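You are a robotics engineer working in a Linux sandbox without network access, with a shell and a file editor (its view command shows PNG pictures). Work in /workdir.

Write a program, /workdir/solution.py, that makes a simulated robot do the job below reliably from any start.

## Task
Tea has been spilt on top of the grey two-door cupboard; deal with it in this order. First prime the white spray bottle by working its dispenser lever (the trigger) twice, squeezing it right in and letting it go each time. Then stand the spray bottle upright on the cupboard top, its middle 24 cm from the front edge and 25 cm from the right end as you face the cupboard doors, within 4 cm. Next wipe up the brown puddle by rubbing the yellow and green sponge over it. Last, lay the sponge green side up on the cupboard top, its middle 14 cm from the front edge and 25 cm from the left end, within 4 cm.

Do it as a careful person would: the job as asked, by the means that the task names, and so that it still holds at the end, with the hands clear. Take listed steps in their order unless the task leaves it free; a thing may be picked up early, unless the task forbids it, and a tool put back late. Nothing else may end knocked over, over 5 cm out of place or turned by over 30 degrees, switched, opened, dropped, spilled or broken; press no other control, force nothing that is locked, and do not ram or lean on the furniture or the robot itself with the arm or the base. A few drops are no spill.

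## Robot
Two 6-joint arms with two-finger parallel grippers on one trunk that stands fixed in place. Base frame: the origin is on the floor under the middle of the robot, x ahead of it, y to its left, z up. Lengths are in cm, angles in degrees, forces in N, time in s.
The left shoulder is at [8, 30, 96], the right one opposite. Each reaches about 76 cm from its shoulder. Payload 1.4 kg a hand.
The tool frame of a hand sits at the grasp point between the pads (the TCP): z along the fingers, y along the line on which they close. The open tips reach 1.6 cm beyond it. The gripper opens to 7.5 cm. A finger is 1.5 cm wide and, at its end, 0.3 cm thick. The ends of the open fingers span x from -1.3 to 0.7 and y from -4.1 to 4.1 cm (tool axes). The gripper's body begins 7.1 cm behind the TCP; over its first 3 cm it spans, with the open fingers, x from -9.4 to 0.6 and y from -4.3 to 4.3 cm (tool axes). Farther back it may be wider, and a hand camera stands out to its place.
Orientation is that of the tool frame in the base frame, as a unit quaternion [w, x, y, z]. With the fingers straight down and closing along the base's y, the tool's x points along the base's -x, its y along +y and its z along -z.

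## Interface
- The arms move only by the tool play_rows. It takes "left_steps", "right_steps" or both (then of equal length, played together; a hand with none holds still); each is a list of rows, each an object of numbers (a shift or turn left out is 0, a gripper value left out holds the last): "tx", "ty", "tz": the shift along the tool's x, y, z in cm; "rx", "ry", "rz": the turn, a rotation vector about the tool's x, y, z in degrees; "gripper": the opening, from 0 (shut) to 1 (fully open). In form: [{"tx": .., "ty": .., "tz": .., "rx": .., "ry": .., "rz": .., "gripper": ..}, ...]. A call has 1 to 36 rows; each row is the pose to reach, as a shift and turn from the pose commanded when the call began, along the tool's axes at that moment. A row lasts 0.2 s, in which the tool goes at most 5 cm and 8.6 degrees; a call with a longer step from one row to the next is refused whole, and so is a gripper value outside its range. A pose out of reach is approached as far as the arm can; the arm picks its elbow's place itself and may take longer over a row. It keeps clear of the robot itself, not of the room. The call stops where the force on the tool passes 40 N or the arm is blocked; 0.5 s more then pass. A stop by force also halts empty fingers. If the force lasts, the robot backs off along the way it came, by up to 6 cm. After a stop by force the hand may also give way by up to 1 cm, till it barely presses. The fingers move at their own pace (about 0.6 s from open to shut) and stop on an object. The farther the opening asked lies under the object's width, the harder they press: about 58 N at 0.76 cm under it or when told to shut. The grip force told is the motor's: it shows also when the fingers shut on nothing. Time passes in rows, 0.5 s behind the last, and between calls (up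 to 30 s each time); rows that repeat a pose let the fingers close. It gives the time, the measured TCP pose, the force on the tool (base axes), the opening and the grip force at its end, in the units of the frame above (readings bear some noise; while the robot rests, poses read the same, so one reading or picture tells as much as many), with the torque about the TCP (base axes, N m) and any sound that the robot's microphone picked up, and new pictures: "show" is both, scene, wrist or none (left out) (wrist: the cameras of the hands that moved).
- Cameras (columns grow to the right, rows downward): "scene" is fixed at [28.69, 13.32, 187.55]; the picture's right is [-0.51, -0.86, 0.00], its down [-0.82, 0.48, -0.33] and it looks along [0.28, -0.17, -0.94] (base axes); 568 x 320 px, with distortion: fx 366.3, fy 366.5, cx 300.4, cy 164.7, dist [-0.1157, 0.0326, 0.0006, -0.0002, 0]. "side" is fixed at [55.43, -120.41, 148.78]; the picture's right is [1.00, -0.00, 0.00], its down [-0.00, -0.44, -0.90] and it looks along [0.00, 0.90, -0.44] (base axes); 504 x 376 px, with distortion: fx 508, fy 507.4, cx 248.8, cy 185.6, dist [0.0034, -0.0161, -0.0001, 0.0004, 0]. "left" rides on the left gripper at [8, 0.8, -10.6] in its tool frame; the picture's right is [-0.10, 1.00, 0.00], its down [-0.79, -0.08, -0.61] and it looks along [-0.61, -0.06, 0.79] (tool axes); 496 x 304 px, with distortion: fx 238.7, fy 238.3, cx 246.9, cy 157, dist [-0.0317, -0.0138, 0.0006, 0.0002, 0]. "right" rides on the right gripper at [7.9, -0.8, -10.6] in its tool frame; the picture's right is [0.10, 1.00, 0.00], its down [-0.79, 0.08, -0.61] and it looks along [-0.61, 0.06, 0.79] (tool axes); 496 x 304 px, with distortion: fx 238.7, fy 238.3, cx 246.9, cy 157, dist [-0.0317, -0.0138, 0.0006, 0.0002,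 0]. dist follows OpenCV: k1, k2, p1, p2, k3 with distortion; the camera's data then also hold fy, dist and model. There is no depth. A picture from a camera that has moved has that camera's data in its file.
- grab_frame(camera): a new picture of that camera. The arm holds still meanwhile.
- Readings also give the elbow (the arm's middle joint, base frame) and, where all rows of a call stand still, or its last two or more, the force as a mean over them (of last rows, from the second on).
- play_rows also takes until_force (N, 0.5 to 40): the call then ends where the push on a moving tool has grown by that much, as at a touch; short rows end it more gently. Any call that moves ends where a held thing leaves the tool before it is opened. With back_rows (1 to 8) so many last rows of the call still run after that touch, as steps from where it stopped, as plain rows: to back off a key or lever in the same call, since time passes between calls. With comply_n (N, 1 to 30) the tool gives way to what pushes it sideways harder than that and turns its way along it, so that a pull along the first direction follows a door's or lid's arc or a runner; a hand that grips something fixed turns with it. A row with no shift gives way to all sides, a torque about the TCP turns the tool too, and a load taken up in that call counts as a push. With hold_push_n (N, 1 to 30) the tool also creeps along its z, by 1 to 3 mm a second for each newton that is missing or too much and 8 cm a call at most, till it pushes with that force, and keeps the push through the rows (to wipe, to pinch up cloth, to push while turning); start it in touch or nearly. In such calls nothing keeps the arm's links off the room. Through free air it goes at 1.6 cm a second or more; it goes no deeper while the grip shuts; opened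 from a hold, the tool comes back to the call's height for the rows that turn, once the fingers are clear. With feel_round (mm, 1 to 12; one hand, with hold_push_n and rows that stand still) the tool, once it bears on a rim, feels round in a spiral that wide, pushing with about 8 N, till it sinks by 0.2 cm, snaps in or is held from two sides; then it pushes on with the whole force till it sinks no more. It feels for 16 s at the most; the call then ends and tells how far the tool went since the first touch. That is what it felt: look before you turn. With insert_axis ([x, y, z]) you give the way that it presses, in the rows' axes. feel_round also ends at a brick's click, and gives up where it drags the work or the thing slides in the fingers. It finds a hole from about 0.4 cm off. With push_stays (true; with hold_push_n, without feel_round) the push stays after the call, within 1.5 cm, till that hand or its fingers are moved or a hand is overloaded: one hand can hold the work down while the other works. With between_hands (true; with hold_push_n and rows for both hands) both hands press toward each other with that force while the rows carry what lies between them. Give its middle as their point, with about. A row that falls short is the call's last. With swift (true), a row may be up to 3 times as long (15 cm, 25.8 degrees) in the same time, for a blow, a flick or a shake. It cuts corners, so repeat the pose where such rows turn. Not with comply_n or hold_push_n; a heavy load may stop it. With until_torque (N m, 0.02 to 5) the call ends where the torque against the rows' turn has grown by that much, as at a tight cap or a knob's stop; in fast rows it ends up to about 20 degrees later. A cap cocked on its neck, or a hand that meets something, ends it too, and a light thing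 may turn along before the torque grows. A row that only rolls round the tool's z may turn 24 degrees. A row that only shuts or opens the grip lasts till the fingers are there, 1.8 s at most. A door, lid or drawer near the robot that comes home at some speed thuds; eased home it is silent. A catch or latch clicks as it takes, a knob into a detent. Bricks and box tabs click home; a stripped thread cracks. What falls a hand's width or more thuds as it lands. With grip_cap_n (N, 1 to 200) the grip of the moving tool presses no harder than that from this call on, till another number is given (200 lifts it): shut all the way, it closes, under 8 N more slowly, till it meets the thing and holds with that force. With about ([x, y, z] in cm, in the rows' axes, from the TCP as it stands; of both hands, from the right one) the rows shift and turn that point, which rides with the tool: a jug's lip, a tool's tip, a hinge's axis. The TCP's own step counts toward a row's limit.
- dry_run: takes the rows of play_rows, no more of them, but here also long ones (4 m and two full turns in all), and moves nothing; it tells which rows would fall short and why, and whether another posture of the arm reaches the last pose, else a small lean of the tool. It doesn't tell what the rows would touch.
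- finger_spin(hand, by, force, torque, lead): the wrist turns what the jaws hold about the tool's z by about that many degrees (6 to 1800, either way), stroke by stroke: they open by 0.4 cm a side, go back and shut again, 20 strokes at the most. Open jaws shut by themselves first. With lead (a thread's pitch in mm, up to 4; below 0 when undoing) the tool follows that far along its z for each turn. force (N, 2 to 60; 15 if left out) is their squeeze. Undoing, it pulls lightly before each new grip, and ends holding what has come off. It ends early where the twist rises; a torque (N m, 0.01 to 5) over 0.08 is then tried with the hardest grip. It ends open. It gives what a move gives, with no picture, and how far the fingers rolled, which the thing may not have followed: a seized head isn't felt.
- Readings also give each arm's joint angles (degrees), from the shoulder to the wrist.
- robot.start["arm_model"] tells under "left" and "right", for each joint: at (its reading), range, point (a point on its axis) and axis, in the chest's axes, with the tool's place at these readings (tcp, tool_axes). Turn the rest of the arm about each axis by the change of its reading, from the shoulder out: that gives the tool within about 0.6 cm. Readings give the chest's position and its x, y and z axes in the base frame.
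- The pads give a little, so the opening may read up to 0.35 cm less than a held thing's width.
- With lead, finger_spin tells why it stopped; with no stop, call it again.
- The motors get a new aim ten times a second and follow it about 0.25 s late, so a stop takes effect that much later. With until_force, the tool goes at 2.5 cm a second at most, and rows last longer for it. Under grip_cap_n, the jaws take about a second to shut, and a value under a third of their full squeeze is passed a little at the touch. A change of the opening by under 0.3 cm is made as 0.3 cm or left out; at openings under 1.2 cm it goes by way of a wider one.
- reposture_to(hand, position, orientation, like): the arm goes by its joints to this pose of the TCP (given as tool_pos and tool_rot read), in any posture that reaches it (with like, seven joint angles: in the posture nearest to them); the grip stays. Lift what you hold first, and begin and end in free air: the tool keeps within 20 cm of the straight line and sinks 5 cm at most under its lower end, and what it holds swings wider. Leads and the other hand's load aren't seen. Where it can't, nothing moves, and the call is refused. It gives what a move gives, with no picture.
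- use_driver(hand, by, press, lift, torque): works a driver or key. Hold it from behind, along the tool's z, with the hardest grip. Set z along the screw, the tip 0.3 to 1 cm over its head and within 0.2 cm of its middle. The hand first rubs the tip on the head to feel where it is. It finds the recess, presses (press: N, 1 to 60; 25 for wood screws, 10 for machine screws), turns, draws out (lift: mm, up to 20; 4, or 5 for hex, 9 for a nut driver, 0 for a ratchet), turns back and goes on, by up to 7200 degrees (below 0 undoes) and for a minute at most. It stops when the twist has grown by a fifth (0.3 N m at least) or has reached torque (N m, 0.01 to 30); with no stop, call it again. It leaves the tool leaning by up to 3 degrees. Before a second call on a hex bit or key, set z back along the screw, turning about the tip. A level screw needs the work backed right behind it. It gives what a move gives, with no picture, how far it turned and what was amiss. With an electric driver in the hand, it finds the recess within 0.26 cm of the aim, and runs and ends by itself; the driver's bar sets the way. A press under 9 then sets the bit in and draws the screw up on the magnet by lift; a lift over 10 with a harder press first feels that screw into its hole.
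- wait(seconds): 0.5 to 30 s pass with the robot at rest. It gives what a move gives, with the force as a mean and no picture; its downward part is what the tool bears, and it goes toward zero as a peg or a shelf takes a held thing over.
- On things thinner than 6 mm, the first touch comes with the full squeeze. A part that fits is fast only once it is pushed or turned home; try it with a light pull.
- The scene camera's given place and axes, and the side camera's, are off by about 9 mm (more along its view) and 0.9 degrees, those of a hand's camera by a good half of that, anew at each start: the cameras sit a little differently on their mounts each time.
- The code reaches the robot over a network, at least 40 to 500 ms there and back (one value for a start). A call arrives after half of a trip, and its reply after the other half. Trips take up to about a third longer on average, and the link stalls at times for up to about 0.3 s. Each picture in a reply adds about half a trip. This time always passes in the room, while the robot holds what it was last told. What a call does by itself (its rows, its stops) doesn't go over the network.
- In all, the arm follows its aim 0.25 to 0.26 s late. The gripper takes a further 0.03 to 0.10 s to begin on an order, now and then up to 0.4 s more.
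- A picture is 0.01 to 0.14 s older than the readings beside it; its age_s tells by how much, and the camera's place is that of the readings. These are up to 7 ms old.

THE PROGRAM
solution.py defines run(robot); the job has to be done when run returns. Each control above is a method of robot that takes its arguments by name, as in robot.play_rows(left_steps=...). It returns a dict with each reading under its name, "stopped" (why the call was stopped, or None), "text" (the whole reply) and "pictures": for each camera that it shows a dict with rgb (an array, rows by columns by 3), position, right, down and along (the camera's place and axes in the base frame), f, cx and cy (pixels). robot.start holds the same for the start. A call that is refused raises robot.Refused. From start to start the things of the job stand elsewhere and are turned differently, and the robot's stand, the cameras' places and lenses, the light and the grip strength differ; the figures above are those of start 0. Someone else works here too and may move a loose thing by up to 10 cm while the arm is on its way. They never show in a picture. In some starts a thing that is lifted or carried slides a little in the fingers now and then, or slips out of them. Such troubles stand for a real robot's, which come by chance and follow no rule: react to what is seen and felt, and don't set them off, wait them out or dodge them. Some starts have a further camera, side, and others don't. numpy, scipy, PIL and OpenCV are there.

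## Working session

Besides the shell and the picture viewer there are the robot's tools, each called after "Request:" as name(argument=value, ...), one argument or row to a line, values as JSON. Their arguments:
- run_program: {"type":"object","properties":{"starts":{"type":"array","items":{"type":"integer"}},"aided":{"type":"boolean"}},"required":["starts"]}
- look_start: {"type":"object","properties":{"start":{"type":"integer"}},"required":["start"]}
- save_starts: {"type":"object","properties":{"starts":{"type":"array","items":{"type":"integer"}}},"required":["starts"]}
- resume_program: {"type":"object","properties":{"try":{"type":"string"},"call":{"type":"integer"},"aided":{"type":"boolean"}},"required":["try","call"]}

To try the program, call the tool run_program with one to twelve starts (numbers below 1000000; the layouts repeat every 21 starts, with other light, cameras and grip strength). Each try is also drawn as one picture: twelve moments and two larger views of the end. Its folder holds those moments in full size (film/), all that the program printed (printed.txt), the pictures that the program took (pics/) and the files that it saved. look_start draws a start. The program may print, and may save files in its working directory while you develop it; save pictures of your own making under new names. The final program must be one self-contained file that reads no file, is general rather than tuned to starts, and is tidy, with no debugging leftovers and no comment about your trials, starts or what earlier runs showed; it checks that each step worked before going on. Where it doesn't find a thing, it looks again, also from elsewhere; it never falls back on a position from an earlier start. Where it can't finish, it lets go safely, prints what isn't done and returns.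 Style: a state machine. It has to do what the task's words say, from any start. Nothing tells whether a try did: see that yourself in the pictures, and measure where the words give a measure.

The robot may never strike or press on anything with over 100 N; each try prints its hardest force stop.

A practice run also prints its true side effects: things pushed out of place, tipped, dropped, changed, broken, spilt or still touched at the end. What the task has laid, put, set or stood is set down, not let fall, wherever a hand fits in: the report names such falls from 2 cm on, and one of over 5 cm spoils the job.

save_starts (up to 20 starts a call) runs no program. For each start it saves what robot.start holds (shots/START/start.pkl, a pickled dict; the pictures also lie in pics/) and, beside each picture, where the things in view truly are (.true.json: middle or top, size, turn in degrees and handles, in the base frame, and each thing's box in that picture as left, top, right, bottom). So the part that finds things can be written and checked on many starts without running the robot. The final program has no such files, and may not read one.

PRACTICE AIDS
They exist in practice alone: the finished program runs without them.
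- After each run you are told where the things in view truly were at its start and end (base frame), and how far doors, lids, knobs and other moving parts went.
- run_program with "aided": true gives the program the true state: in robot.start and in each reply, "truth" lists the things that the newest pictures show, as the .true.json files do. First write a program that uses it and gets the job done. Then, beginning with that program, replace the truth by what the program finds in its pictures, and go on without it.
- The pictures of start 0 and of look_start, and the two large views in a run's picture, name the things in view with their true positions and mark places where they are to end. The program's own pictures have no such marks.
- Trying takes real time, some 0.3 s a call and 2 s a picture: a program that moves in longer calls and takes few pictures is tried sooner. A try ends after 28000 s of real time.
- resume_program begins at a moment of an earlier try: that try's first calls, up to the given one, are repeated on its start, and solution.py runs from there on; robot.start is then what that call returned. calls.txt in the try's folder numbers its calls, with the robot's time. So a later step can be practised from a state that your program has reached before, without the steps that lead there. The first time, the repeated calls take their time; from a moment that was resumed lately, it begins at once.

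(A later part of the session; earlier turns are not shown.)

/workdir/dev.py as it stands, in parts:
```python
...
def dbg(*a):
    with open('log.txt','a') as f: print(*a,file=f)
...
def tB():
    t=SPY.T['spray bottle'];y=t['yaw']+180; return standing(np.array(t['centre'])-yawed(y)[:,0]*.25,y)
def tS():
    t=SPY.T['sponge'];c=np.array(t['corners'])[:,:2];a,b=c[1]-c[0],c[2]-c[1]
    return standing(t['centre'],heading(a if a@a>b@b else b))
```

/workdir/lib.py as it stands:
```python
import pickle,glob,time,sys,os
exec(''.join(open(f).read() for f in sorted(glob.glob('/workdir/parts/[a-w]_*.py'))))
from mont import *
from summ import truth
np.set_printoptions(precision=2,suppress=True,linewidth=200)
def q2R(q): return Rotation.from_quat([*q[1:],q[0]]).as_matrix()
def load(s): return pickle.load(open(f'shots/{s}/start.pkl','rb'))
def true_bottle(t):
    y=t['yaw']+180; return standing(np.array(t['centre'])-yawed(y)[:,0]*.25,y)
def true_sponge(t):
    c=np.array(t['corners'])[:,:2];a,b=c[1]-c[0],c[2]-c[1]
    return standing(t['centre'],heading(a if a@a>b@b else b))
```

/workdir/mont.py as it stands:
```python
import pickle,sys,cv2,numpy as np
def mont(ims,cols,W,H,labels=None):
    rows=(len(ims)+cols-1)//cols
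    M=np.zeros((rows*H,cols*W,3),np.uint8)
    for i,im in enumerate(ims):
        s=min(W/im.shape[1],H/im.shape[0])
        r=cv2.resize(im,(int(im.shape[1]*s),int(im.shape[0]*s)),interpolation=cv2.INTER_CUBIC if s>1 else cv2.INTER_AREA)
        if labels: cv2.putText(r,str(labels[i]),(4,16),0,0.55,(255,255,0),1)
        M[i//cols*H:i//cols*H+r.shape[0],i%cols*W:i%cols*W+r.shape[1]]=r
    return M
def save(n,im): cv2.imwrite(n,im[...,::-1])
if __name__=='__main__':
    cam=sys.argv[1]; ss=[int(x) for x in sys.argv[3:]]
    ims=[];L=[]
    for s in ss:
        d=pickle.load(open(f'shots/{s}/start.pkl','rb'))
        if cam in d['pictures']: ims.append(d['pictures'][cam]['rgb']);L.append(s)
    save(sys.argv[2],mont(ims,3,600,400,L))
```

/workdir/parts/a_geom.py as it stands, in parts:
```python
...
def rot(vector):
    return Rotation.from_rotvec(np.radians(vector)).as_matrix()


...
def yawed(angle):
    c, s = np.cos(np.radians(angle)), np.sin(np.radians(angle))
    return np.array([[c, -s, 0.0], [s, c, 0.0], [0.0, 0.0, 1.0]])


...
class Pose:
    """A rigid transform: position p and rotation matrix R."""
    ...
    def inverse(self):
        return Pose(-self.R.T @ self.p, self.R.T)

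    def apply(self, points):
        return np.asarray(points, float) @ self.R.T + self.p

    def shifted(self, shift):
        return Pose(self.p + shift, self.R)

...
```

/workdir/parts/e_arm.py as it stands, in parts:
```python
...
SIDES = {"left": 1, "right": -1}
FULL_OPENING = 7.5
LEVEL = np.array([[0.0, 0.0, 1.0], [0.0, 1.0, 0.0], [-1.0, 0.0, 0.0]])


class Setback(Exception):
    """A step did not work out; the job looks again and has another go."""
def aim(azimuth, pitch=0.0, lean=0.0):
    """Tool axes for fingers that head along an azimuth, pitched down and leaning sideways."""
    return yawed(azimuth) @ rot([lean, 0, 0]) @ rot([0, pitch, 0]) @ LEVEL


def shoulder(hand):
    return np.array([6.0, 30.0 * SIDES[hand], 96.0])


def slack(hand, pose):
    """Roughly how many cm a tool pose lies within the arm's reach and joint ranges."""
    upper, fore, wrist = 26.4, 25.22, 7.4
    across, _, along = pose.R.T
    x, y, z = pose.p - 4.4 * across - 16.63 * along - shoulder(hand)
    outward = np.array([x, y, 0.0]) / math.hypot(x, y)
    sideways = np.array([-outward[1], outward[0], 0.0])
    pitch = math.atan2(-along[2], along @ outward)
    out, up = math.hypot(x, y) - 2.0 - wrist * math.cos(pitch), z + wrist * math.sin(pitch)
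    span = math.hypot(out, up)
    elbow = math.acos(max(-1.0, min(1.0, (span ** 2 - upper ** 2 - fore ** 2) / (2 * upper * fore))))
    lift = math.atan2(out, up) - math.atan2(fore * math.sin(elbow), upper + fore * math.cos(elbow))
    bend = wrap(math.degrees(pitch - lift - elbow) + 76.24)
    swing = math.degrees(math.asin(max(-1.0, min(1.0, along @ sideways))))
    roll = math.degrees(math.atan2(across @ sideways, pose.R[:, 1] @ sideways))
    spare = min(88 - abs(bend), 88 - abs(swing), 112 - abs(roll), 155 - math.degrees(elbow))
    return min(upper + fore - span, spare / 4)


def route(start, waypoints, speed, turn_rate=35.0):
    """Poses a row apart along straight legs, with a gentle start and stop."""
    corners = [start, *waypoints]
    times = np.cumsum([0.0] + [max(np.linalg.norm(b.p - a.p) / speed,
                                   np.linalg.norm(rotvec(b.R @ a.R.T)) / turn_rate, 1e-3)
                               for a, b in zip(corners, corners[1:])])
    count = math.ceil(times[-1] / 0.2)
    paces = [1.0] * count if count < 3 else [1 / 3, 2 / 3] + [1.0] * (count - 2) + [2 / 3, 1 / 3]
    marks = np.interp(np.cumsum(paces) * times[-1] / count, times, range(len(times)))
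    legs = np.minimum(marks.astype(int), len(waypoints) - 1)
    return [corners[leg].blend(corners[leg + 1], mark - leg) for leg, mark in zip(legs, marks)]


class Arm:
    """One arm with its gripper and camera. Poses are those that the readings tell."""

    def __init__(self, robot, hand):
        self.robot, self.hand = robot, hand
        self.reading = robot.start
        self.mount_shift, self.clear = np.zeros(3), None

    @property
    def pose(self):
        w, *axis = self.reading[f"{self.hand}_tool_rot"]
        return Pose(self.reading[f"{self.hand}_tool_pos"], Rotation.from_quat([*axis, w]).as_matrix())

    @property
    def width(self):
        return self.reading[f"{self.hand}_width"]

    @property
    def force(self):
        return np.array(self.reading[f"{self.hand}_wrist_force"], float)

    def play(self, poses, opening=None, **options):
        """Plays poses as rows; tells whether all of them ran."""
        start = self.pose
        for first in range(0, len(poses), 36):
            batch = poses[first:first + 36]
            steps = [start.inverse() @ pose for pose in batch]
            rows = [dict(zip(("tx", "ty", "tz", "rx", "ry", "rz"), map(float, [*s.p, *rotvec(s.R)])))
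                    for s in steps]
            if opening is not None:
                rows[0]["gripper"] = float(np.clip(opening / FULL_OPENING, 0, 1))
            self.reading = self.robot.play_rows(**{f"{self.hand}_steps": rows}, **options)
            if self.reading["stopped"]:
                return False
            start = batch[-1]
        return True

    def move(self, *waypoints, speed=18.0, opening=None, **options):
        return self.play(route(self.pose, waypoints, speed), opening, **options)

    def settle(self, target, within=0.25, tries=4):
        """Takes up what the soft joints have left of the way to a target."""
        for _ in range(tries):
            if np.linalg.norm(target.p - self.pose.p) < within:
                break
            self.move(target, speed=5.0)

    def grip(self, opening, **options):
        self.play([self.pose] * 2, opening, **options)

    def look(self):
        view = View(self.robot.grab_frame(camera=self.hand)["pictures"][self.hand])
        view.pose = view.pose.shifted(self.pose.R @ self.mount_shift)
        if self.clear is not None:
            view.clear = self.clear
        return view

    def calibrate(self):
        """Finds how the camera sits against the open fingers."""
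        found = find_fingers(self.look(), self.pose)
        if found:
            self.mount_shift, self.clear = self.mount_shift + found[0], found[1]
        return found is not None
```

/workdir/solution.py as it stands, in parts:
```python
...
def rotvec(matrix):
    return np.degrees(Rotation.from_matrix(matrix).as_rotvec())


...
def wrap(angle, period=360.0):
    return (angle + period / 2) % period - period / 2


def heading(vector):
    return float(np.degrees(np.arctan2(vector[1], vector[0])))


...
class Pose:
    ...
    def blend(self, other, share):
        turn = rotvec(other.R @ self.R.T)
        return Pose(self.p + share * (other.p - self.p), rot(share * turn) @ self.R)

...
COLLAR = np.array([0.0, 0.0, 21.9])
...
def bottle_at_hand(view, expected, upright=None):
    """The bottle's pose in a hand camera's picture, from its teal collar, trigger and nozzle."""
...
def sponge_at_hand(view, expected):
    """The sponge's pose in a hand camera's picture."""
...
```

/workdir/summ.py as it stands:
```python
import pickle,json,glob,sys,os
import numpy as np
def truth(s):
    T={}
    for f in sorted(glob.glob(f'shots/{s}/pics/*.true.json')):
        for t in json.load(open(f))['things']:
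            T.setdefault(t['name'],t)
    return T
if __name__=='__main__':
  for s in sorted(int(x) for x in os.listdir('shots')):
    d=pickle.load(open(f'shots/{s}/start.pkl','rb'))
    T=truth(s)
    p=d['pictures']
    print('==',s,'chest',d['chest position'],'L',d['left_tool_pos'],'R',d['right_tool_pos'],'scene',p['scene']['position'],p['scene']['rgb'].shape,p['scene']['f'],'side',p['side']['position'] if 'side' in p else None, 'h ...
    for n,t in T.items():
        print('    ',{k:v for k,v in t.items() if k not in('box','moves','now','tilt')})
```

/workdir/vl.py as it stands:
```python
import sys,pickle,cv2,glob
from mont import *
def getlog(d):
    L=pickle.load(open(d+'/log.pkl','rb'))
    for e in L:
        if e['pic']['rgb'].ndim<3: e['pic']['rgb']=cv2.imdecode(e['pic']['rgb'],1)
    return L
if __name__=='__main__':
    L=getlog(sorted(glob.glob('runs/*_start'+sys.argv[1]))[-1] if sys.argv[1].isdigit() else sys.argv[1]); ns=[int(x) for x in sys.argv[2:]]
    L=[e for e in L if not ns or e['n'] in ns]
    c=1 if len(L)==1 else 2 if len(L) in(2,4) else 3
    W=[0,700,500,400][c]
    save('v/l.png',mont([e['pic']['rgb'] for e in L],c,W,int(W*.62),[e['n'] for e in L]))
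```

```bash
cd /workdir
python - <<'E'
s=open('/workdir/parts/e_arm.py').read()
a=s.index('def slack');b=s.index('def route')
s=s[:a]+'''def joints_for(hand, pose):
    """The six joint angles, in radians, that bring the tool to a pose."""
    across, closing, along = pose.R.T
    x, y, z = pose.apply(-WRIST_TO_TOOL) - shoulder(hand)
    turn = math.atan2(y, x)
    outward, sideways, _ = yawed(math.degrees(turn)).T
    pitch = math.atan2(-along[2], along @ outward)
    out, up = math.hypot(x, y) - SHOULDER_OUT - WRIST * math.cos(pitch), z + WRIST * math.sin(pitch)
    cosine = (out ** 2 + up ** 2 - UPPER_ARM ** 2 - FOREARM ** 2) / (2 * UPPER_ARM * FOREARM)
    elbow = math.acos(max(-1.0, min(1.0, cosine)))
    lift = math.atan2(out, up) - math.atan2(FOREARM * math.sin(elbow),
                                            UPPER_ARM + FOREARM * math.cos(elbow))
    return np.array([turn, lift, elbow, pitch - lift - elbow + WRIST_ZERO,
                     math.asin(max(-1.0, min(1.0, along @ sideways))),
                     math.atan2(across @ sideways, closing @ sideways)])


def pose_for(hand, joints):
    turn, lift, elbow, bend, swing, roll = joints
    pitch = lift + elbow + bend - WRIST_ZERO
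    lengths, angles = [UPPER_ARM, FOREARM, WRIST], [lift, lift + elbow, pitch + np.pi / 2]
    plane = Pose(shoulder(hand), yawed(math.degrees(turn)))
    wrist = Pose([SHOULDER_OUT + np.sin(angles) @ lengths, 0.0, np.cos(angles) @ lengths],
                 rot([0, math.degrees(pitch), 0]) @ yawed(math.degrees(swing)) @ LEVEL
                 @ yawed(math.degrees(roll)))
    return plane @ wrist @ Pose(WRIST_TO_TOOL)


def levers(hand, joints):
    """How many cm the tool rises for a radian of each joint."""
    height = pose_for(hand, joints).p[2]
    return np.array([pose_for(hand, joints + step).p[2] - height for step in 1e-3 * np.eye(6)]) / 1e-3


def slack(hand, pose):
    """Roughly how many cm a tool pose lies within the arm's reach and joint ranges."""
    _, _, elbow, bend, swing, roll = np.degrees(joints_for(hand, pose))
    stretch = (UPPER_ARM + FOREARM) * (1 - math.cos(math.radians(elbow / 2))) if elbow else -5.0
    return min(stretch, min(88 - abs(bend), 88 - abs(swing), 112 - abs(roll), 155 - elbow) / 4)


'''+s[b:]
s=s.replace('''LEVEL = np''','''SHOULDER_OUT, UPPER_ARM, FOREARM, WRIST = 2.0, 26.4, 25.22, 7.4
WRIST_ZERO = math.radians(76.24)
WRIST_TO_TOOL = np.array([4.4, 0.0, 16.63])
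STIFFNESS = np.array([8000.0, 8000.0, 8000.0, 500.0, 500.0, 500.0])  # N cm a radian
LEVEL = np''')
open('/workdir/parts/e_arm.py','w').write(s)
E
python - <<'E'
from lib import *
import re
q0=np.radians([35.4,49,87.6-13.76,-55.7,0,0]);P0=pose_for('right',q0);print(P0.p,np.degrees(joints_for('right',P0)))
q=np.array([.3,.4,1.2,-.5,.7,.4]);print(joints_for('left',pose_for('left',q)))
for l in open('runs/008_start12/log.txt'):
    if l[:2]=='>>':
        x=[float(a) for a in re.findall(r'-?[\d.]+',l)]
        q=np.radians([35.4,x[4],x[6]-13.76,x[7],0,0]);c=joints_for('right',P0.shifted([0,0,x[0]]));L=levers('right',q)
        print(x[0],np.degrees(c-q)[1:4],L[1:4],((c-q)*STIFFNESS/(L+1e-9))[1:4],x[8:11])
E
```

```text
[61.05  9.12 99.1 ] [ 35.4   49.    73.84 -55.7   -0.     0.  ]
[ 0.3  0.4  1.2 -0.5  0.7  0.4]
1.0 [-1.2   0.03  0.77] [-65.63 -45.7  -24.42] [ 2.55 -0.09 -0.28] [-2.59, -2.34, -2.34]
2.0 [-2.05 -0.03  1.08] [-65.69 -45.85 -24.41] [ 4.36  0.1  -0.39] [-1.16, -1.09, -3.89]
3.0 [-2.25 -0.29 -0.17] [-65.65 -46.08 -24.37] [4.78 0.87 0.06] [-0.68, -1.22, -4.22]
4.0 [-2.49 -0.53 -1.18] [-65.61 -46.3  -24.32] [5.29 1.61 0.42] [-0.44, -0.84, -5.34]
5.0 [-2.77 -1.07 -1.76] [-65.52 -46.42 -24.25] [5.9  3.23 0.63] [-0.45, -0.9, -5.94]
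6.0 [-2.9  -1.91 -2.2 ] [-65.35 -46.51 -24.17] [6.19 5.72 0.79] [2.28, 1.66, -6.32]
8.0 [-2.96 -3.47 -3.27] [-65.03 -46.71 -23.98] [ 6.36 10.36  1.19] [-0.17, -0.59, -8.53]
10.0 [-2.86 -5.33 -4.61] [-64.6  -46.79 -23.69] [ 6.19 15.9   1.7 ] [0.26, -0.25, -9.5]
12.0 [-2.49 -7.52 -5.49] [-64.14 -46.84 -23.39] [ 5.41 22.42  2.05] [-0.36, -1.0, -11.31]
12.0 [-2.49 -7.52 -5.49] [-64.14 -46.84 -23.39] [ 5.41 22.42  2.05] [0.08, -0.87, -10.35]
12.0 [-2.49 -7.52 -5.49] [-64.14 -46.84 -23.39] [ 5.41 22.42  2.05] [-0.08, -0.83, -10.3]
10.0 [-1.46 -4.73 -8.91] [-64.2  -46.87 -23.43] [ 3.19 14.08  3.32] [-0.14, -0.59, -5.03]
8.0 [-1.86 -2.27 -8.77] [-64.78 -46.83 -23.68] [4.01 6.75 3.23] [-7.54, -5.6, -4.24]
6.0 [-2.   -0.31 -7.7 ] [-65.33 -46.78 -23.96] [4.27 0.91 2.8 ] [-3.76, -3.44, -1.8]
5.0 [-2.07  0.53 -6.96] [-65.58 -46.71 -24.07] [ 4.41 -1.58  2.52] [-4.32, -3.38, -1.18]
4.0 [-1.99  1.37 -6.18] [-65.82 -46.66 -24.19] [ 4.21 -4.09  2.23] [-5.45, -4.22, -0.61]
3.0 [-1.95  2.01 -5.37] [-66.01 -46.54 -24.27] [ 4.11 -6.04  1.93] [-6.72, -5.07, -0.26]
2.0 [-1.85  2.57 -4.62] [-66.17 -46.39 -24.33] [ 3.9  -7.72  1.66] [-7.26, -5.45, 0.73]
1.0 [-1.7   3.13 -3.73] [-66.33 -46.25 -24.38] [ 3.58 -9.44  1.33] [-5.75, -4.55, 1.63]
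0.0 [-1.4  3.5 -2.7] [-66.44 -46.09 -24.42] [  2.94 -10.6    0.97] [-5.55, -4.13, 2.33]
-1.0 [-0.95  3.78 -2.23] [-66.5  -45.92 -24.43] [  2.  -11.5   0.8] [-5.33, -3.97, 3.67]
```

```bash
cd /workdir && python - <<'E'
from lib import *
import re
q0=np.radians([35.4,49,87.6-13.76,-55.7,0,0]);M=pose_for('right',q0);C=Pose(M.p,aim(35.4,-10));t=0
for l in open('runs/008_start12/log.txt'):
    if l[:2]=='>>':
        x=[float(a) for a in re.findall(r'-?[\d.]+',l)]
        C=C@M.inverse()@M.shifted([0,0,x[0]-t]);t=x[0]
        q=np.radians([35.4,x[4],x[6]-13.76,x[7],0,0]);M=pose_for('right',q);c=joints_for('right',C)
        J=np.array([(pose_for('right',q+s).p-M.p)/1e-3 for s in 1e-3*np.eye(6)]); tau=-J@x[8:11]
        print(x[0],np.degrees(c-q)[1:4],tau[1:4]/100,(tau/(c-q+1e-9))[1:4]/100)
E
```

```text
1.0 [-0.79  0.26 -0.77] [-1.43 -1.56 -0.6 ] [ 104.2  -344.59   44.18]
2.0 [-1.7   0.32 -0.52] [-2.51 -2.01 -0.97] [  84.44 -363.38  107.06]
3.0 [-1.98  0.22 -1.84] [-2.73 -2.13 -1.05] [  78.85 -550.31   32.74]
4.0 [-2.37  0.25 -2.97] [-3.48 -2.6  -1.32] [  83.88 -605.01   25.42]
5.0 [-2.87  0.08 -3.71] [-3.86 -2.89 -1.47] [   77.25 -2149.32    22.64]
6.0 [-3.25 -0.29 -4.36] [-4.22 -2.51 -1.43] [ 74.36 493.67  18.79]
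8.0 [-3.97 -0.72 -5.91] [-5.53 -4.06 -2.07] [ 79.78 323.84  20.05]
10.0 [-4.77 -1.06 -7.87] [-6.14 -4.43 -2.25] [ 73.72 240.82  16.35]
12.0 [-5.58 -1.25 -9.57] [-7.22 -5.44 -2.71] [ 74.13 250.12  16.2 ]
12.0 [-5.58 -1.25 -9.57] [-6.62 -4.92 -2.45] [ 67.98 226.19  14.67]
12.0 [-5.58 -1.25 -9.57] [-6.59 -4.91 -2.45] [ 67.61 225.92  14.65]
10.0 [ -3.19  -0.82 -11.99] [-3.21 -2.43 -1.21] [ 57.73 170.02   5.78]
8.0 [ -2.34  -0.61 -10.86] [-2.43 -3.49 -1.57] [ 59.63 329.83   8.27]
6.0 [-1.45 -0.56 -8.89] [-1.01 -1.63 -0.67] [ 39.97 166.07   4.34]
5.0 [-1.13 -0.48 -7.79] [-0.6  -1.39 -0.51] [ 30.33 165.65   3.77]
4.0 [-0.72 -0.29 -6.69] [-0.18 -1.31 -0.38] [ 13.95 259.07   3.3 ]
3.0 [-0.42 -0.18 -5.6 ] [ 0.1  -1.35 -0.3 ] [-13.18 440.71   3.06]
2.0 [-0.12 -0.05 -4.62] [ 0.76 -0.97 -0.02] [-355.2  1057.27    0.29]
1.0 [ 0.17  0.17 -3.55] [ 1.3  -0.28  0.28] [428.17 -92.01  -4.6 ]
0.0 [ 0.56  0.32 -2.38] [1.76 0.13 0.51] [178.83  22.77 -12.34]
-1.0 [ 1.05  0.48 -1.82] [2.64 0.79 0.88] [144.83  94.1  -27.52]
```

```bash
cd /workdir && python - <<'E'
s=open('/workdir/parts/e_arm.py').read()
s=s.replace("[8000.0, 8000.0, 8000.0, 500.0, 500.0, 500.0]","[8000.0, 8000.0, 10000.0, 1000.0, 1000.0, 1000.0]")
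a=s.index('def levers');b=s.index('def route')
s=s[:a]+'''def levers(joints):
    """How many cm the tool rises for a radian of each joint."""
    def height(_, lift, elbow, bend, swing, roll):
        pitch = lift + elbow + bend - WRIST_ZERO
        drop, _, length = WRIST_TO_TOOL
        ahead = WRIST + length * math.cos(swing) - drop * math.sin(roll) * math.sin(swing)
        return (UPPER_ARM * math.cos(lift) + FOREARM * math.cos(lift + elbow)
                - ahead * math.sin(pitch) - drop * math.cos(roll) * math.cos(pitch))

    return np.array([height(*joints + step) - height(*joints) for step in 1e-3 * np.eye(6)]) / 1e-3


def braced(hand, pose, load):
    """The joint angles to ask for so that the soft joints hold a pose under a weight in N."""
    joints = joints_for(hand, pose)
    return joints + load * levers(joints) / STIFFNESS if load else joints


def slack(hand, pose, load=0.0):
    """Roughly how many cm a tool pose lies within the arm's reach and joint ranges."""
    _, _, elbow, bend, swing, roll = np.degrees(braced(hand, pose, load))
    stretch = (UPPER_ARM + FOREARM) * (1 - math.cos(math.radians(elbow / 2))) if elbow > 5 else -5.0
    return min(stretch, min(88 - abs(bend), 88 - abs(swing), 112 - abs(roll), 155 - elbow) / 4)


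'''+s[b:]
a=s.index('class Arm:')
s=s[:a]+'''class Arm:
    """One arm with its gripper and camera. It keeps track of the commanded pose, which lies off
    the measured one by what the load and the joints' friction take up."""

    def __init__(self, robot, hand):
        self.robot, self.hand = robot, hand
        self.reading = robot.start
        self.command, self.load = self.pose, 0.0
        self.mount_shift, self.clear = np.zeros(3), None

    @property
    def pose(self):
        w, *axis = self.reading[f"{self.hand}_tool_rot"]
        return Pose(self.reading[f"{self.hand}_tool_pos"], Rotation.from_quat([*axis, w]).as_matrix())

    @property
    def width(self):
        return self.reading[f"{self.hand}_width"]

    def play(self, commands, opening=None):
        """Plays poses as rows; tells whether all of them ran."""
        for first in range(0, len(commands), 36):
            batch = commands[first:first + 36]
            steps = [self.command.inverse() @ command for command in batch]
            rows = [dict(zip(("tx", "ty", "tz", "rx", "ry", "rz"), map(float, [*s.p, *rotvec(s.R)])))
                    for s in steps]
            if opening is not None:
                rows[0]["gripper"] = opening / FULL_OPENING
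            self.reading = self.robot.play_rows(**{f"{self.hand}_steps": rows})
            if self.reading["stopped"]:
                self.command, self.load = self.pose, 0.0
                return False
            self.command = batch[-1]
        return True

    def move(self, *waypoints, speed=18.0, load=None, fine=False):
        """Goes through waypoints while the weight borne changes to load. A fine move keeps the
        command's lead over the tool, any other lets it fade."""
        load = self.load if load is None else load
        poses = route(self.pose, waypoints, speed, 0.3 * abs(load - self.load))
        lead = joints_for(self.hand, self.command) - braced(self.hand, self.pose, self.load)
        commands = [self.command]
        for count, pose in enumerate(poses, 1):
            rest = 1 - count / len(poses)
            joints = braced(self.hand, pose, load + rest * (self.load - load))
            last, following = commands[-1], pose_for(self.hand, joints + lead * (1 if fine else rest))
            rows = math.ceil(travel_time(last, following, 24.0, 42.0) / ROW_TIME)
            commands += [last.blend(following, (row + 1) / rows) for row in range(rows)]
        if not self.play(commands[1:]):
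            raise Setback(self.reading["stopped"])

    def settle(self, target, within=0.3, tries=4):
        """Takes up what the joints' friction has left of the way to a target."""
        for _ in range(tries):
            if np.linalg.norm(target.p - self.pose.p) < within:
                break
            self.move(target, speed=4.0, fine=True)

    def grip(self, opening):
        self.play([self.command] * 2, opening)

'''+s[s.index('    def look(self)'):]
a=s.index('def route');b=s.index('class Arm:')
s=s[:a]+'''def travel_time(start, end, speed, turn_rate=33.0):
    return max(np.linalg.norm(end.p - start.p) / speed,
               np.linalg.norm(rotvec(end.R @ start.R.T)) / turn_rate, 1e-3)


def route(start, waypoints, speed, least_time=0.0):
    """Poses a row apart along straight legs, with a gentle start and stop."""
    corners = [start, *waypoints]
    times = np.cumsum([0.0] + [travel_time(a, b, speed) for a, b in zip(corners, waypoints)])
    count = max(math.ceil(max(times[-1], least_time) / ROW_TIME), 2)
    paces = [1 / 3, 2 / 3] + [1.0] * (count - 2) + [2 / 3, 1 / 3]
    marks = np.interp(np.cumsum(paces) * times[-1] / count, times, range(len(times)))
    legs = np.minimum(marks.astype(int), len(waypoints) - 1)
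    return [corners[leg].blend(corners[leg + 1], mark - leg) for leg, mark in zip(legs, marks)]


'''+s[b:]
s=s.replace("FULL_OPENING = 7.5\n","FULL_OPENING = 7.5\nROW_TIME = 0.2\n")
open('/workdir/parts/e_arm.py','w').write(s)
E
cat > p2.py <<'E'
def run(robot):
    A={h:Arm(robot,h) for h in SIDES}
    PK={h:Pose([41,36*SIDES[h],108],aim(0,0)) for h in SIDES}
    for h,a in A.items():
        a.move(PK[h]); dbg(a.calibrate(),a.mount_shift)
    robot.grab_frame(camera='scene'); B=tB(); c=np.array(SPY.T['supply cupboard top']['top'])
    a=A['right']; back=lambda P,d:P@Pose([0,0,-d])
    R=aim(heading(B.p-shoulder('right')),-10); f=R[:,2]
    G=lambda B:Pose(B.p+[0,0,18.7]-.4*f,R)
    a.move(Pose([45,-15,105],R),back(G(B),14))
    for d in (6,0):
        m=bottle_at_hand(a.look(),B); dbg('fit',m.pose.apply(COLLAR),m.pose.yaw,m.pose.tilt,m.quality)
        B=Pose(m.pose.apply(COLLAR)-COLLAR,yawed(m.pose.yaw))
        a.move(back(G(B),d),speed=8,fine=True); a.settle(back(G(B),d))
    tb=lambda:dbg('   B',[SPY.T['spray bottle'][k] for k in('centre','yaw','tilt','foot_top_z')],'load',a.load)
    a.grip(0); a.look(); tb()
    g=a.pose; up=g.shifted([0,0,2.5]); load=3
    for _ in range(8):
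        a.move(up,speed=4,load=load); a.look(); tb()
        short=up.p[2]-a.pose.p[2]
        if short<.7: break
        load+=short/1.3
    goal=c+[3,-15,0]; R=aim(heading(goal-shoulder('right')),-10); T=Pose([*goal[:2],up.p[2]],R)
    for k in range(1,6): a.move(up.blend(T,k/5),speed=8,fine=True); a.look(); tb()
    a.move(T.shifted([0,0,-3]),speed=2.5,fine=True); a.look(); tb()
    a.move(T.shifted([0,0,-2.5]),speed=2.5,load=0); a.look(); tb()
    a.grip(7.5); a.look(); tb()
    a.move(back(a.pose,12)); robot.grab_frame(camera='scene'); S=tS()
    rad=heading(S.p-shoulder('right')); az=rad+wrap(S.yaw-rad,180)
    P=Pose(S.p+[0,0,2.3],aim(az,44)); a.move(P.shifted([-4,0,12]),P.shifted([-2,0,4.5]))
    m=sponge_at_hand(a.look(),S); S=m.pose; dbg('fit',S.p,S.yaw,rotvec(S.R@yawed(-S.yaw)),m.quality)
    P=Pose(S.p+[0,0,2.4],aim(rad+wrap(S.yaw-rad,180),44)); a.move(P.shifted([0,0,3]),fine=True,speed=6); a.settle(P.shifted([0,0,3]),.5); a.move(P,speed=6,fine=True); a.settle(P)
    ts=lambda:dbg('   S',SPY.T['sponge']['centre'],SPY.T['sponge']['top_z'])
    a.look(); a.grip(5); a.grip(4.3);a.grip(3.6); a.look(); ts(); g=a.pose
    pud=c+[-7,-1.5,0]; L=A['left']; al=heading(pud-shoulder('left')); PE=Pose(pud-yawed(al)[:,0]*16+[0,0,16],aim(al,55)); dbg('slack',slack('left',PE))
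    L.move(PE); L.look(); L.move(PK['left'])
    a.move(g.shifted([0,0,3])); az=heading(pud-shoulder('right')); R=aim(az,44); t=yawed(az)[:,1]
    st=Pose([pud[0],pud[1],g.p[2]]-t*7,R)
    for k in range(3):
        a.move(st.shifted([0,0,3])); a.move(st,load=-4,speed=4); a.look(); ts()
        a.move(st.shifted(t*14),speed=8); a.look(); ts()
        a.move(st.shifted(t*14+[0,0,3]),load=0); a.move(g.shifted([0,0,3])); L.move(PE); L.look(); L.move(PK['left'])
E
cat parts/[a-w]_*.py p2.py dev.py > solution.py; python - <<'E'
from lib import *
q=np.array([.3,.4,1.2,-.5,.7,.4]);print(levers(q),[(pose_for('left',q+s).p[2]-pose_for('left',q).p[2])*1e3 for s in np.eye(6)*1e-3])
E
```

```text
[  0.   -54.94 -44.65 -19.44  -2.75   1.07] [np.float64(0.0), np.float64(-54.94028677404117), np.float64(-44.647486246418566), np.float64(-19.43861238520128), np.float64(-2.749975773255642), np.float64(1.07334017427263)]
```

Request:
run_program(
  starts=[12,13],
  aided=true,
)

```text
start 12: the program ran to its end; ended at 150 s after 86 calls; force stops 0; side effects: sponge is still touched; picture: runs/009_start12/film.png
truly, at the start (base frame, cm): spray bottle trigger middle [63.5, 11.1, 102.5], turned to -0.0 degrees (shut 0.0, open 20.0); spray bottle middle [60.5, 8.9, 93.5], turned -145.0 degrees; supply cupboard top top [69.8, -5.0, 80.0], turned -90.0 degrees; sponge middle [59.3, -24.0, 81.6]; mug middle [78.0, -38.0, 84.7], turned 180.0 degrees; filled water bottle middle [82.8, 30.0, 91.0], turned -180.0 degrees
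truly, at the end (base frame, cm): spray bottle trigger middle [77.7, -18.4, 102.5], turned to -0.0 degrees (shut 0.0, open 20.0); spray bottle middle [74.1, -19.3, 93.5], turned -167.0 degrees; supply cupboard top top [69.8, -5.0, 80.0], turned -90.0 degrees; sponge middle [59.2, -24.2, 83.7]; mug middle [78.0, -38.0, 84.7], turned 180.0 degrees; right supply cupboard door middle [48.7, -24.9, 44.1], turned to 0.0 degrees (shut 0.0, open 108.0); bottle cap middle [82.8, 30.0, 101.6], turned 180.0 degrees
truly, parts that move: spray bottle trigger turns from 0 (shut) to 20 (open) degrees: -0 at the start, -0 to -0 on the way, -0 at the end; right supply cupboard door turns from 0 (shut) to 108 (open) degrees: 0 at the start, 0 to 0 on the way, 0 at the end; left supply cupboard door turns from 0 (shut) to 108 (open) degrees: 0 at the start, 0 to 0 on the way, 0 at the end

start 13: the program ran to its end; ended at 175 s after 92 calls; force stops 0; side effects: sponge tipped; picture: runs/009_start13/film.png
truly, at the start (base frame, cm): spray bottle trigger middle [58.0, 3.6, 102.5], turned to -0.0 degrees (shut 0.0, open 20.0); spray bottle middle [54.4, 2.9, 93.5], turned -169.0 degrees; supply cupboard top top [69.8, -10.0, 80.0], turned -90.0 degrees; sponge middle [58.1, -37.9, 81.6]; mug middle [78.0, -43.0, 84.7], turned 180.0 degrees; filled water bottle middle [82.8, 25.0, 91.0], turned -180.0 degrees
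truly, at the end (base frame, cm): spray bottle trigger middle [78.8, -26.1, 102.5], turned to -0.0 degrees (shut 0.0, open 20.0); spray bottle middle [75.3, -24.9, 93.5], turned 161.0 degrees; supply cupboard top top [69.8, -10.0, 80.0], turned -90.0 degrees; sponge middle [64.8, -25.0, 81.6]; mug middle [78.0, -43.0, 84.7], turned 180.0 degrees; bottle cap middle [82.8, 25.0, 101.6], turned 180.0 degrees
truly, parts that move: spray bottle trigger turns from 0 (shut) to 20 (open) degrees: -0 at the start, -0 to -0 on the way, -0 at the end; right supply cupboard door turns from 0 (shut) to 108 (open) degrees: 0 at the start, 0 to 0 on the way, 0 at the end; left supply cupboard door turns from 0 (shut) to 108 (open) degrees: 0 at the start, 0 to 0 on the way, 0 at the end
```

```bash
cd /workdir && cat > lg.sh <<'E'
#!/bin/bash
# lg.sh start from to
d=$(ls -d runs/*_start$1 | tail -1); [ -d "$1" ] && d=$1
awk -v a=${2:-0} -v b=${3:-9999} '/^  #/{n=substr($1,2)+0} n>=a&&n<=b&&!/ pic /' $d/log.txt | sed -e 's/F \[[^]]*, \([-0-9.]*\)\]/Fz \1/; s/[][,]//g; s/  */ /g'
E
chmod +x lg.sh; ./lg.sh 12 11 68; ./lg.sh 13 11 75; python - <<'E'
from lib import *
from vl import getlog
ims=[];lab=[]
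for s in (12,13):
    L=getlog(f'runs/009_start{s}'); i=[k for k,e in enumerate(L) if e['cam']=='left'][1]
    for e in [L[i-1],L[i+2]]+[e for e in L if e['cam']=='left'][1:]: ims.append(e['pic']['rgb'][::-1,::-1].copy());lab.append(e['n'])
save('v/l.png',mont(ims,3,330,203,lab))
E
```

```text
 #11 t20.6 R n7 60.91 9.13 99.35 az35 p-10 Fz 1.3 w 7.49 0.0 
 #12 t22.4 R n2 60.88 9.2 99.37 az36 p-10 Fz 0.3 w 3.22 57.5 
 B 60.5 8.9 93.5 -145.0 0 80.0 107.0 load 0.0
 #14 t25.2 R n7 60.88 9.04 99.68 az35 p-8 Fz -7.1 w 3.22 57.0 
 B 60.5 8.9 93.5 -145.0 0 80.0 107.0 load 0.0
 #16 t28.4 R n10 60.87 9.06 99.72 az35 p-8 Fz -7.0 w 3.22 56.8 
 B 60.5 8.9 93.5 -145.0 0 80.0 107.0 load 0.0
 #18 t32.1 R n12 60.87 9.04 99.82 az36 p-8 Fz -8.3 w 3.22 57.0 
 B 60.5 9.0 93.5 -145.0 0 80.0 107.0 load 0.0
 #20 t36.1 R n14 60.87 9.05 99.93 az36 p-8 Fz -10.7 w 3.22 56.6 
 B 60.5 9.0 93.5 -145.0 0 80.0 107.0 load 0.0
 #22 t40.8 R n17 60.84 9.05 101.27 az36 p-10 Fz -11.2 w 3.22 57.0 
 B 60.6 9.2 94.8 -145.0 2 81.1 108.5 load 0.0
 #24 t43.5 R n6 63.35 3.82 102.67 az30 p-11 Fz -8.2 w 3.22 57.4 
 B 63.1 4.2 96.4 -150.0 3 82.6 110.1 load 0.0
 #26 t46.2 R n7 65.7 -2.6 101.98 az25 p-10 Fz -8.1 w 3.22 56.9 
 B 65.4 -2.2 95.8 -155.0 2 82.1 109.5 load 0.0
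 #28 t49.0 R n6 67.9 -8.41 102.15 az19 p-10 Fz -11.1 w 3.22 56.6 
 B 67.7 -8.1 96.0 -161.0 3 82.2 109.7 load 0.0
 #30 t51.4 R n6 70.02 -14.25 103.0 az14 p-11 Fz -7.6 w 3.22 57.0 
 B 70.0 -14.0 97.0 -166.0 4 83.2 110.8 load 0.0
 #32 t54.1 R n7 72.71 -19.94 102.12 az9 p-10 Fz -5.9 w 3.22 56.9 
 B 72.6 -19.7 96.1 -172.0 3 82.4 109.9 load 0.0
 #34 t57.1 R n9 73.03 -19.97 99.67 az8 p-11 Fz -5.5 w 3.22 57.3 
 B 72.9 -19.8 93.7 -172.0 3 79.9 107.5 load 0.0
 #36 t59.4 R n4 72.96 -19.92 99.31 az8 p-10 Fz -1.6 w 3.22 57.2 
 B 72.9 -19.8 93.7 -172.0 3 79.9 107.5 load 0.0
 #38 t61.7 R n2 72.97 -19.91 99.29 az8 p-10 Fz -0.1 w 7.46 0.2 
 B 74.1 -19.3 93.5 -167.0 0 80.0 107.0 load 0.0
 #40 t64.4 R n6 61.47 -21.55 96.46 az9 p-9 Fz -3.0 w 7.46 0.0 
 #42 t68.3 R n13 57.38 -23.89 87.5 az5 p43 Fz 1.6 w 7.46 0.0 
fit 58.88 -24.35 79.33 4.284008267463093 -1.55 7.49 0.07 0.9624984044663818
 #44 t70.8 R n5 58.42 -24.36 84.27 az4 p45 Fz 0.2 w 7.46 0.1 
 #45 t72.4 R n4 59.05 -24.29 84.66 az4 p44 Fz 1.3 w 7.46 0.1 
 #46 t74.3 R n5 59.1 -24.42 82.23 az4 p43 Fz 2.0 w 7.46 0.1 
 #47 t76.0 R n4 58.88 -24.39 81.48 az4 p44 Fz 1.6 w 7.46 0.0 
 #49 t77.9 R n2 58.92 -24.38 81.52 az4 p44 Fz 1.8 w 5.06 6.7 
 #50 t78.9 R n2 59.01 -24.26 81.64 az4 p44 Fz 0.2 w 4.06 9.0 stopped in row 2 (right hand): the held thing left the tool; the commanded pose is now the measured one 
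 #51 t80.2 R n2 59.18 -24.29 81.73 az4 p43 Fz -0.2 w 3.72 10.3 stopped in row 2 (right hand): the held thing left the tool; the commanded pose is now the measured one 
 S 59.6 -24.3 81.7 83.4
slack 6.4499748918728965
 #53 t84.2 L n13 49.41 2.36 96.06 az-31 p55 Fz -2.4 w 7.49 0.1 
 #55 t88.1 L n13 41.02 35.83 107.94 az0 p1 Fz 1.4 w 7.49 0.1 
 #56 t89.9 R n4 58.87 -24.31 83.82 az4 p45 Fz -2.3 w 3.72 10.3 
 #57 t91.9 R n6 65.53 -13.21 85.27 az21 p44 Fz 0.2 w 3.72 8.7 
 #58 t94.3 R n8 64.87 -13.22 81.53 az23 p46 Fz 4.7 w 3.74 10.5 
 S 65.3 -13.3 81.6 83.3
 #60 t97.9 R n11 60.31 -0.24 82.22 az22 p44 Fz 0.8 w 3.72 9.8 
 S 60.8 -0.3 81.8 83.6
 #62 t100.0 R n4 59.65 -0.44 83.13 az22 p46 Fz -2.8 w 3.72 9.9 
 #63 t102.6 R n9 59.04 -24.32 83.93 az4 p44 Fz -0.9 w 3.72 9.4 
 #64 t106.1 L n13 49.72 2.55 95.79 az-32 p55 Fz -2.2 w 7.49 0.1 
 #66 t110.0 L n13 41.41 35.94 107.83 az0 p1 Fz 1.4 w 7.49 0.2 
 #67 t112.1 R n6 65.63 -13.32 85.06 az22 p44 Fz -0.1 w 3.72 10.0 
 #68 t114.5 R n8 64.8 -13.29 81.52 az22 p46 Fz 4.1 w 3.74 9.8 
fit 52.97 2.82 103.01 11.677620182360943 4.763858101838794 0.9824544019989755
 #12 t22.7 R n6 52.36 2.75 100.38 az35 p-11 Fz 1.4 w 7.5 0.0 
 #13 t24.4 R n4 52.59 2.72 99.54 az35 p-10 Fz 1.0 w 7.5 0.1 
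 #14 t26.1 R n2 52.76 2.5 99.59 az34 p-10 Fz 0.0 w 3.03 52.9 
 B 54.4 3.1 93.5 -170.0 0 80.0 107.0 load 0.0
 #16 t29.1 R n7 53.31 0.22 100.35 az34 p-3 Fz -8.8 w 3.01 52.8 
 B 54.4 0.8 93.7 -171.0 4 79.8 107.6 load 0.0
 #18 t32.4 R n9 53.37 -0.03 100.44 az34 p-3 Fz -9.4 w 3.01 53.6 
 B 54.4 0.5 93.7 -171.0 5 79.8 107.6 load 0.0
 #20 t36.1 R n11 53.4 -0.02 100.63 az34 p-3 Fz -11.7 w 3.01 53.6 
 B 54.4 0.5 93.9 -171.0 4 80.0 107.7 load 0.0
 #22 t40.2 R n13 53.44 -0.03 101.34 az34 p-5 Fz -10.5 w 3.01 52.6 
 B 54.6 0.6 94.6 -171.0 3 80.8 108.4 load 0.0
 #24 t44.4 R n13 53.48 -0.1 101.92 az34 p-6 Fz -9.2 w 3.01 52.8 
 B 54.8 0.6 95.2 -171.0 2 81.5 108.9 load 0.0
 #26 t46.9 R n5 56.31 -2.88 102.92 az28 p-10 Fz -5.7 w 3.01 53.6 
 B 58.2 -2.1 96.4 -177.0 3 82.6 110.2 load 0.0
 #28 t49.9 R n7 61.07 -8.48 102.31 az22 p-11 Fz -8.6 w 3.01 53.1 
 B 63.0 -7.7 95.8 177.0 4 81.9 109.6 load 0.0
 #30 t52.8 R n7 65.1 -13.81 102.04 az16 p-10 Fz -6.8 w 3.0 52.9 
 B 67.1 -13.1 95.4 171.0 3 81.7 109.2 load 0.0
 #32 t55.8 R n7 69.03 -19.2 101.79 az10 p-10 Fz -6.6 w 3.0 52.7 
 B 71.1 -18.7 95.1 165.0 3 81.4 108.9 load 0.0
 #34 t58.7 R n7 73.12 -24.75 101.59 az4 p-10 Fz -6.3 w 3.0 52.7 
 B 75.3 -24.3 94.9 159.0 3 81.1 108.6 load 0.0
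 #36 t61.8 R n8 72.98 -25.05 100.34 az4 p-11 Fz -4.3 w 3.0 52.8 
 B 75.1 -24.6 93.7 159.0 3 79.9 107.5 load 0.0
 #38 t64.3 R n4 73.38 -26.24 99.97 az6 p-8 Fz -2.5 w 3.0 53.3 
 B 75.3 -25.5 93.6 161.0 2 79.9 107.2 load 0.0
 #40 t66.6 R n2 73.44 -27.26 100.38 az5 p-8 Fz -3.3 w 7.48 0.5 
 B 75.3 -25.0 93.5 161.0 0 80.0 107.0 load 0.0
 #42 t69.4 R n6 62.53 -30.57 100.45 az4 p-7 Fz -1.1 w 7.48 0.0 
 #44 t73.5 R n13 56.89 -40.4 90.06 az26 p44 Fz 3.2 w 7.48 0.0 
fit 57.98 -39.06 80.73 29.475440000600912 -3.59 -0.33 0.04 0.9908173463433703
 #46 t76.3 R n6 57.56 -39.36 86.26 az29 p44 Fz 1.9 w 7.48 0.1 
 #47 t78.0 R n4 57.75 -38.95 85.65 az30 p44 Fz -1.0 w 7.48 0.1 
 #48 t79.8 R n4 58.13 -39.06 86.12 az30 p44 Fz -0.6 w 7.48 0.2 
 #49 t81.8 R n5 58.09 -38.87 84.41 az29 p43 Fz 3.6 w 7.48 0.3 
 #50 t83.5 R n4 57.9 -38.55 83.17 az31 p43 Fz 3.3 w 7.48 0.4 
 #51 t85.3 R n4 57.73 -39.06 82.55 az30 p45 Fz 1.4 w 7.47 0.1 
 #52 t87.0 R n4 57.88 -39.27 82.59 az29 p45 Fz 0.6 w 7.48 0.1 
 #53 t88.7 R n4 58.07 -39.28 82.74 az29 p45 Fz 0.1 w 7.48 0.0 
 #55 t90.9 R n2 58.07 -39.25 82.75 az29 p45 Fz 0.5 w 4.98 0.1 
 #56 t92.5 R n2 58.07 -39.26 82.75 az29 p45 Fz -0.5 w 4.28 0.0 
 #57 t94.0 R n2 58.06 -39.21 82.75 az29 p44 Fz 0.1 w 3.58 0.2 
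 S 58.6 -38.2 83.3 86.5
slack 3.964768701553037
 #59 t98.3 L n14 50.11 -1.77 96.32 az-36 p54 Fz -3.2 w 7.5 0.1 
 #61 t102.7 L n14 41.11 36.02 107.92 az0 p0 Fz 2.4 w 7.5 0.0 
 #62 t104.4 R n4 58.48 -41.63 87.13 az30 p46 Fz -2.9 w 3.58 0.1 
 #63 t107.1 R n9 65.61 -20.92 88.62 az18 p44 Fz -0.4 w 3.58 0.0 
 #64 t110.2 R n11 64.36 -21.15 83.75 az18 p47 Fz 2.2 w 3.58 0.1 
 S 60.0 -25.1 81.7 83.6
 #66 t114.4 R n13 61.06 -7.65 84.22 az18 p45 Fz -1.7 w 3.58 0.0 
 S 59.5 -25.3 81.6 83.2
 #68 t116.8 R n4 61.17 -7.67 86.93 az18 p46 Fz -3.7 w 3.58 0.0 
 #69 t119.9 R n11 58.76 -41.72 88.51 az28 p45 Fz -0.2 w 3.58 0.0 
 #70 t123.6 L n14 50.08 -1.82 96.32 az-36 p55 Fz -3.5 w 7.5 0.1 
 #72 t127.9 L n14 41.06 35.92 107.93 az-0 p0 Fz 2.6 w 7.5 0.1 
 #73 t130.6 R n9 65.62 -20.9 88.75 az18 p44 Fz -1.6 w 3.58 0.0 
 #74 t133.7 R n11 64.19 -21.15 83.6 az18 p48 Fz 2.5 w 3.58 0.0 
 S 59.5 -25.3 81.6 83.3
```

View /workdir/v/l.png

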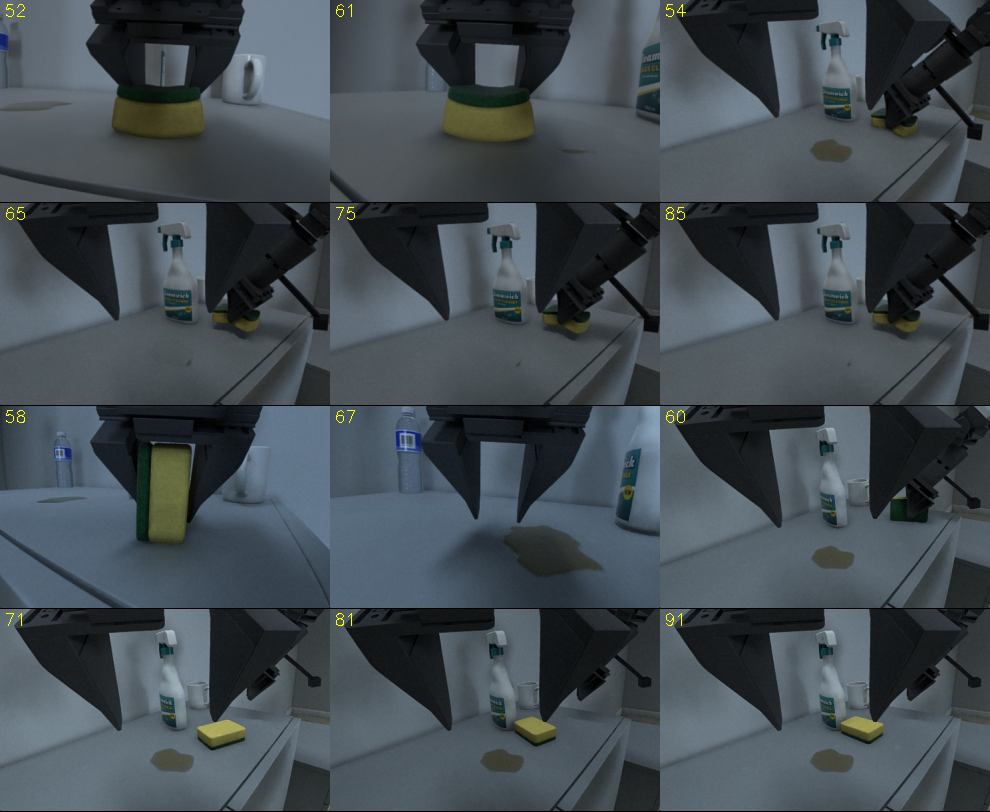

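```bash
cd /workdir && head -16 runs/009_start13/log.txt | cut -c1-330; python - <<'E'
from lib import *
from vl import getlog
for e in getlog('runs/009_start13')[3:5]:
    r=e['read']; print(e['n'],r['right_joint angles'],[l for l in r['text'].split('\n') if not l.startswith(('left_','right_','chest','time','right j'))])
E
python vl.py 13 45 54
```

```text
  #1 t3.9 L n16 [41.11, 35.92, 107.97] az0 p0 F [3.1, 0.4, 1.4] w 7.5 0.0   
  #2 pic left
True [-0.69  0.08  1.06]
  #3 t8.6 R n16 [41.06, -35.93, 107.9] az0 p1 F [1.6, 0.1, -1.1] w 7.5 0.1   
  #4 pic right
True [ 0.38  0.35 -0.34]
  #5 pic scene
  #6 t13.1 R n12 [43.12, -7.68, 99.05] az34 p-10 F [0.2, -1.4, 1.5] w 7.5 0.2   
  #7 pic right
fit [ 52.76   2.97 102.99] 12.600403826617178 4.422653421277959 0.9830520337205455
  #8 t16.3 R n8 [46.53, -0.44, 97.43] az34 p-10 F [-4.5, -3.4, 2.5] w 7.5 0.2   
  #9 t18.3 R n5 [47.58, -0.22, 97.48] az34 p-9 F [-1.4, -0.7, -2.5] w 7.5 0.1   
  #10 t20.0 R n4 [47.74, -0.53, 98.77] az34 p-10 F [-1.6, -1.4, -2.1] w 7.5 0.1   
  #11 pic right
fit [ 52.97   2.82 103.01] 11.677620182360943 4.763858101838794 0.9824544019989755
  #12 t22.7 R n6 [52.36, 2.75, 100.38] az35 p-11 F [-5.1, -3.7, 1.4] w 7.5 0.0   
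7 [28.9, 12.5, 0.0, 154.9, -87.5, 84.8, 1.2] ['right hand out of reach, approached as far as the arm can: row 11 (row 11: joint 4 at its end (1 is at the shoulder); short by 2.4 cm and 0.0 degrees)']
11 [35.8, 24.2, 0.0, 136.2, -80.3, 91.6, -0.4] []
```

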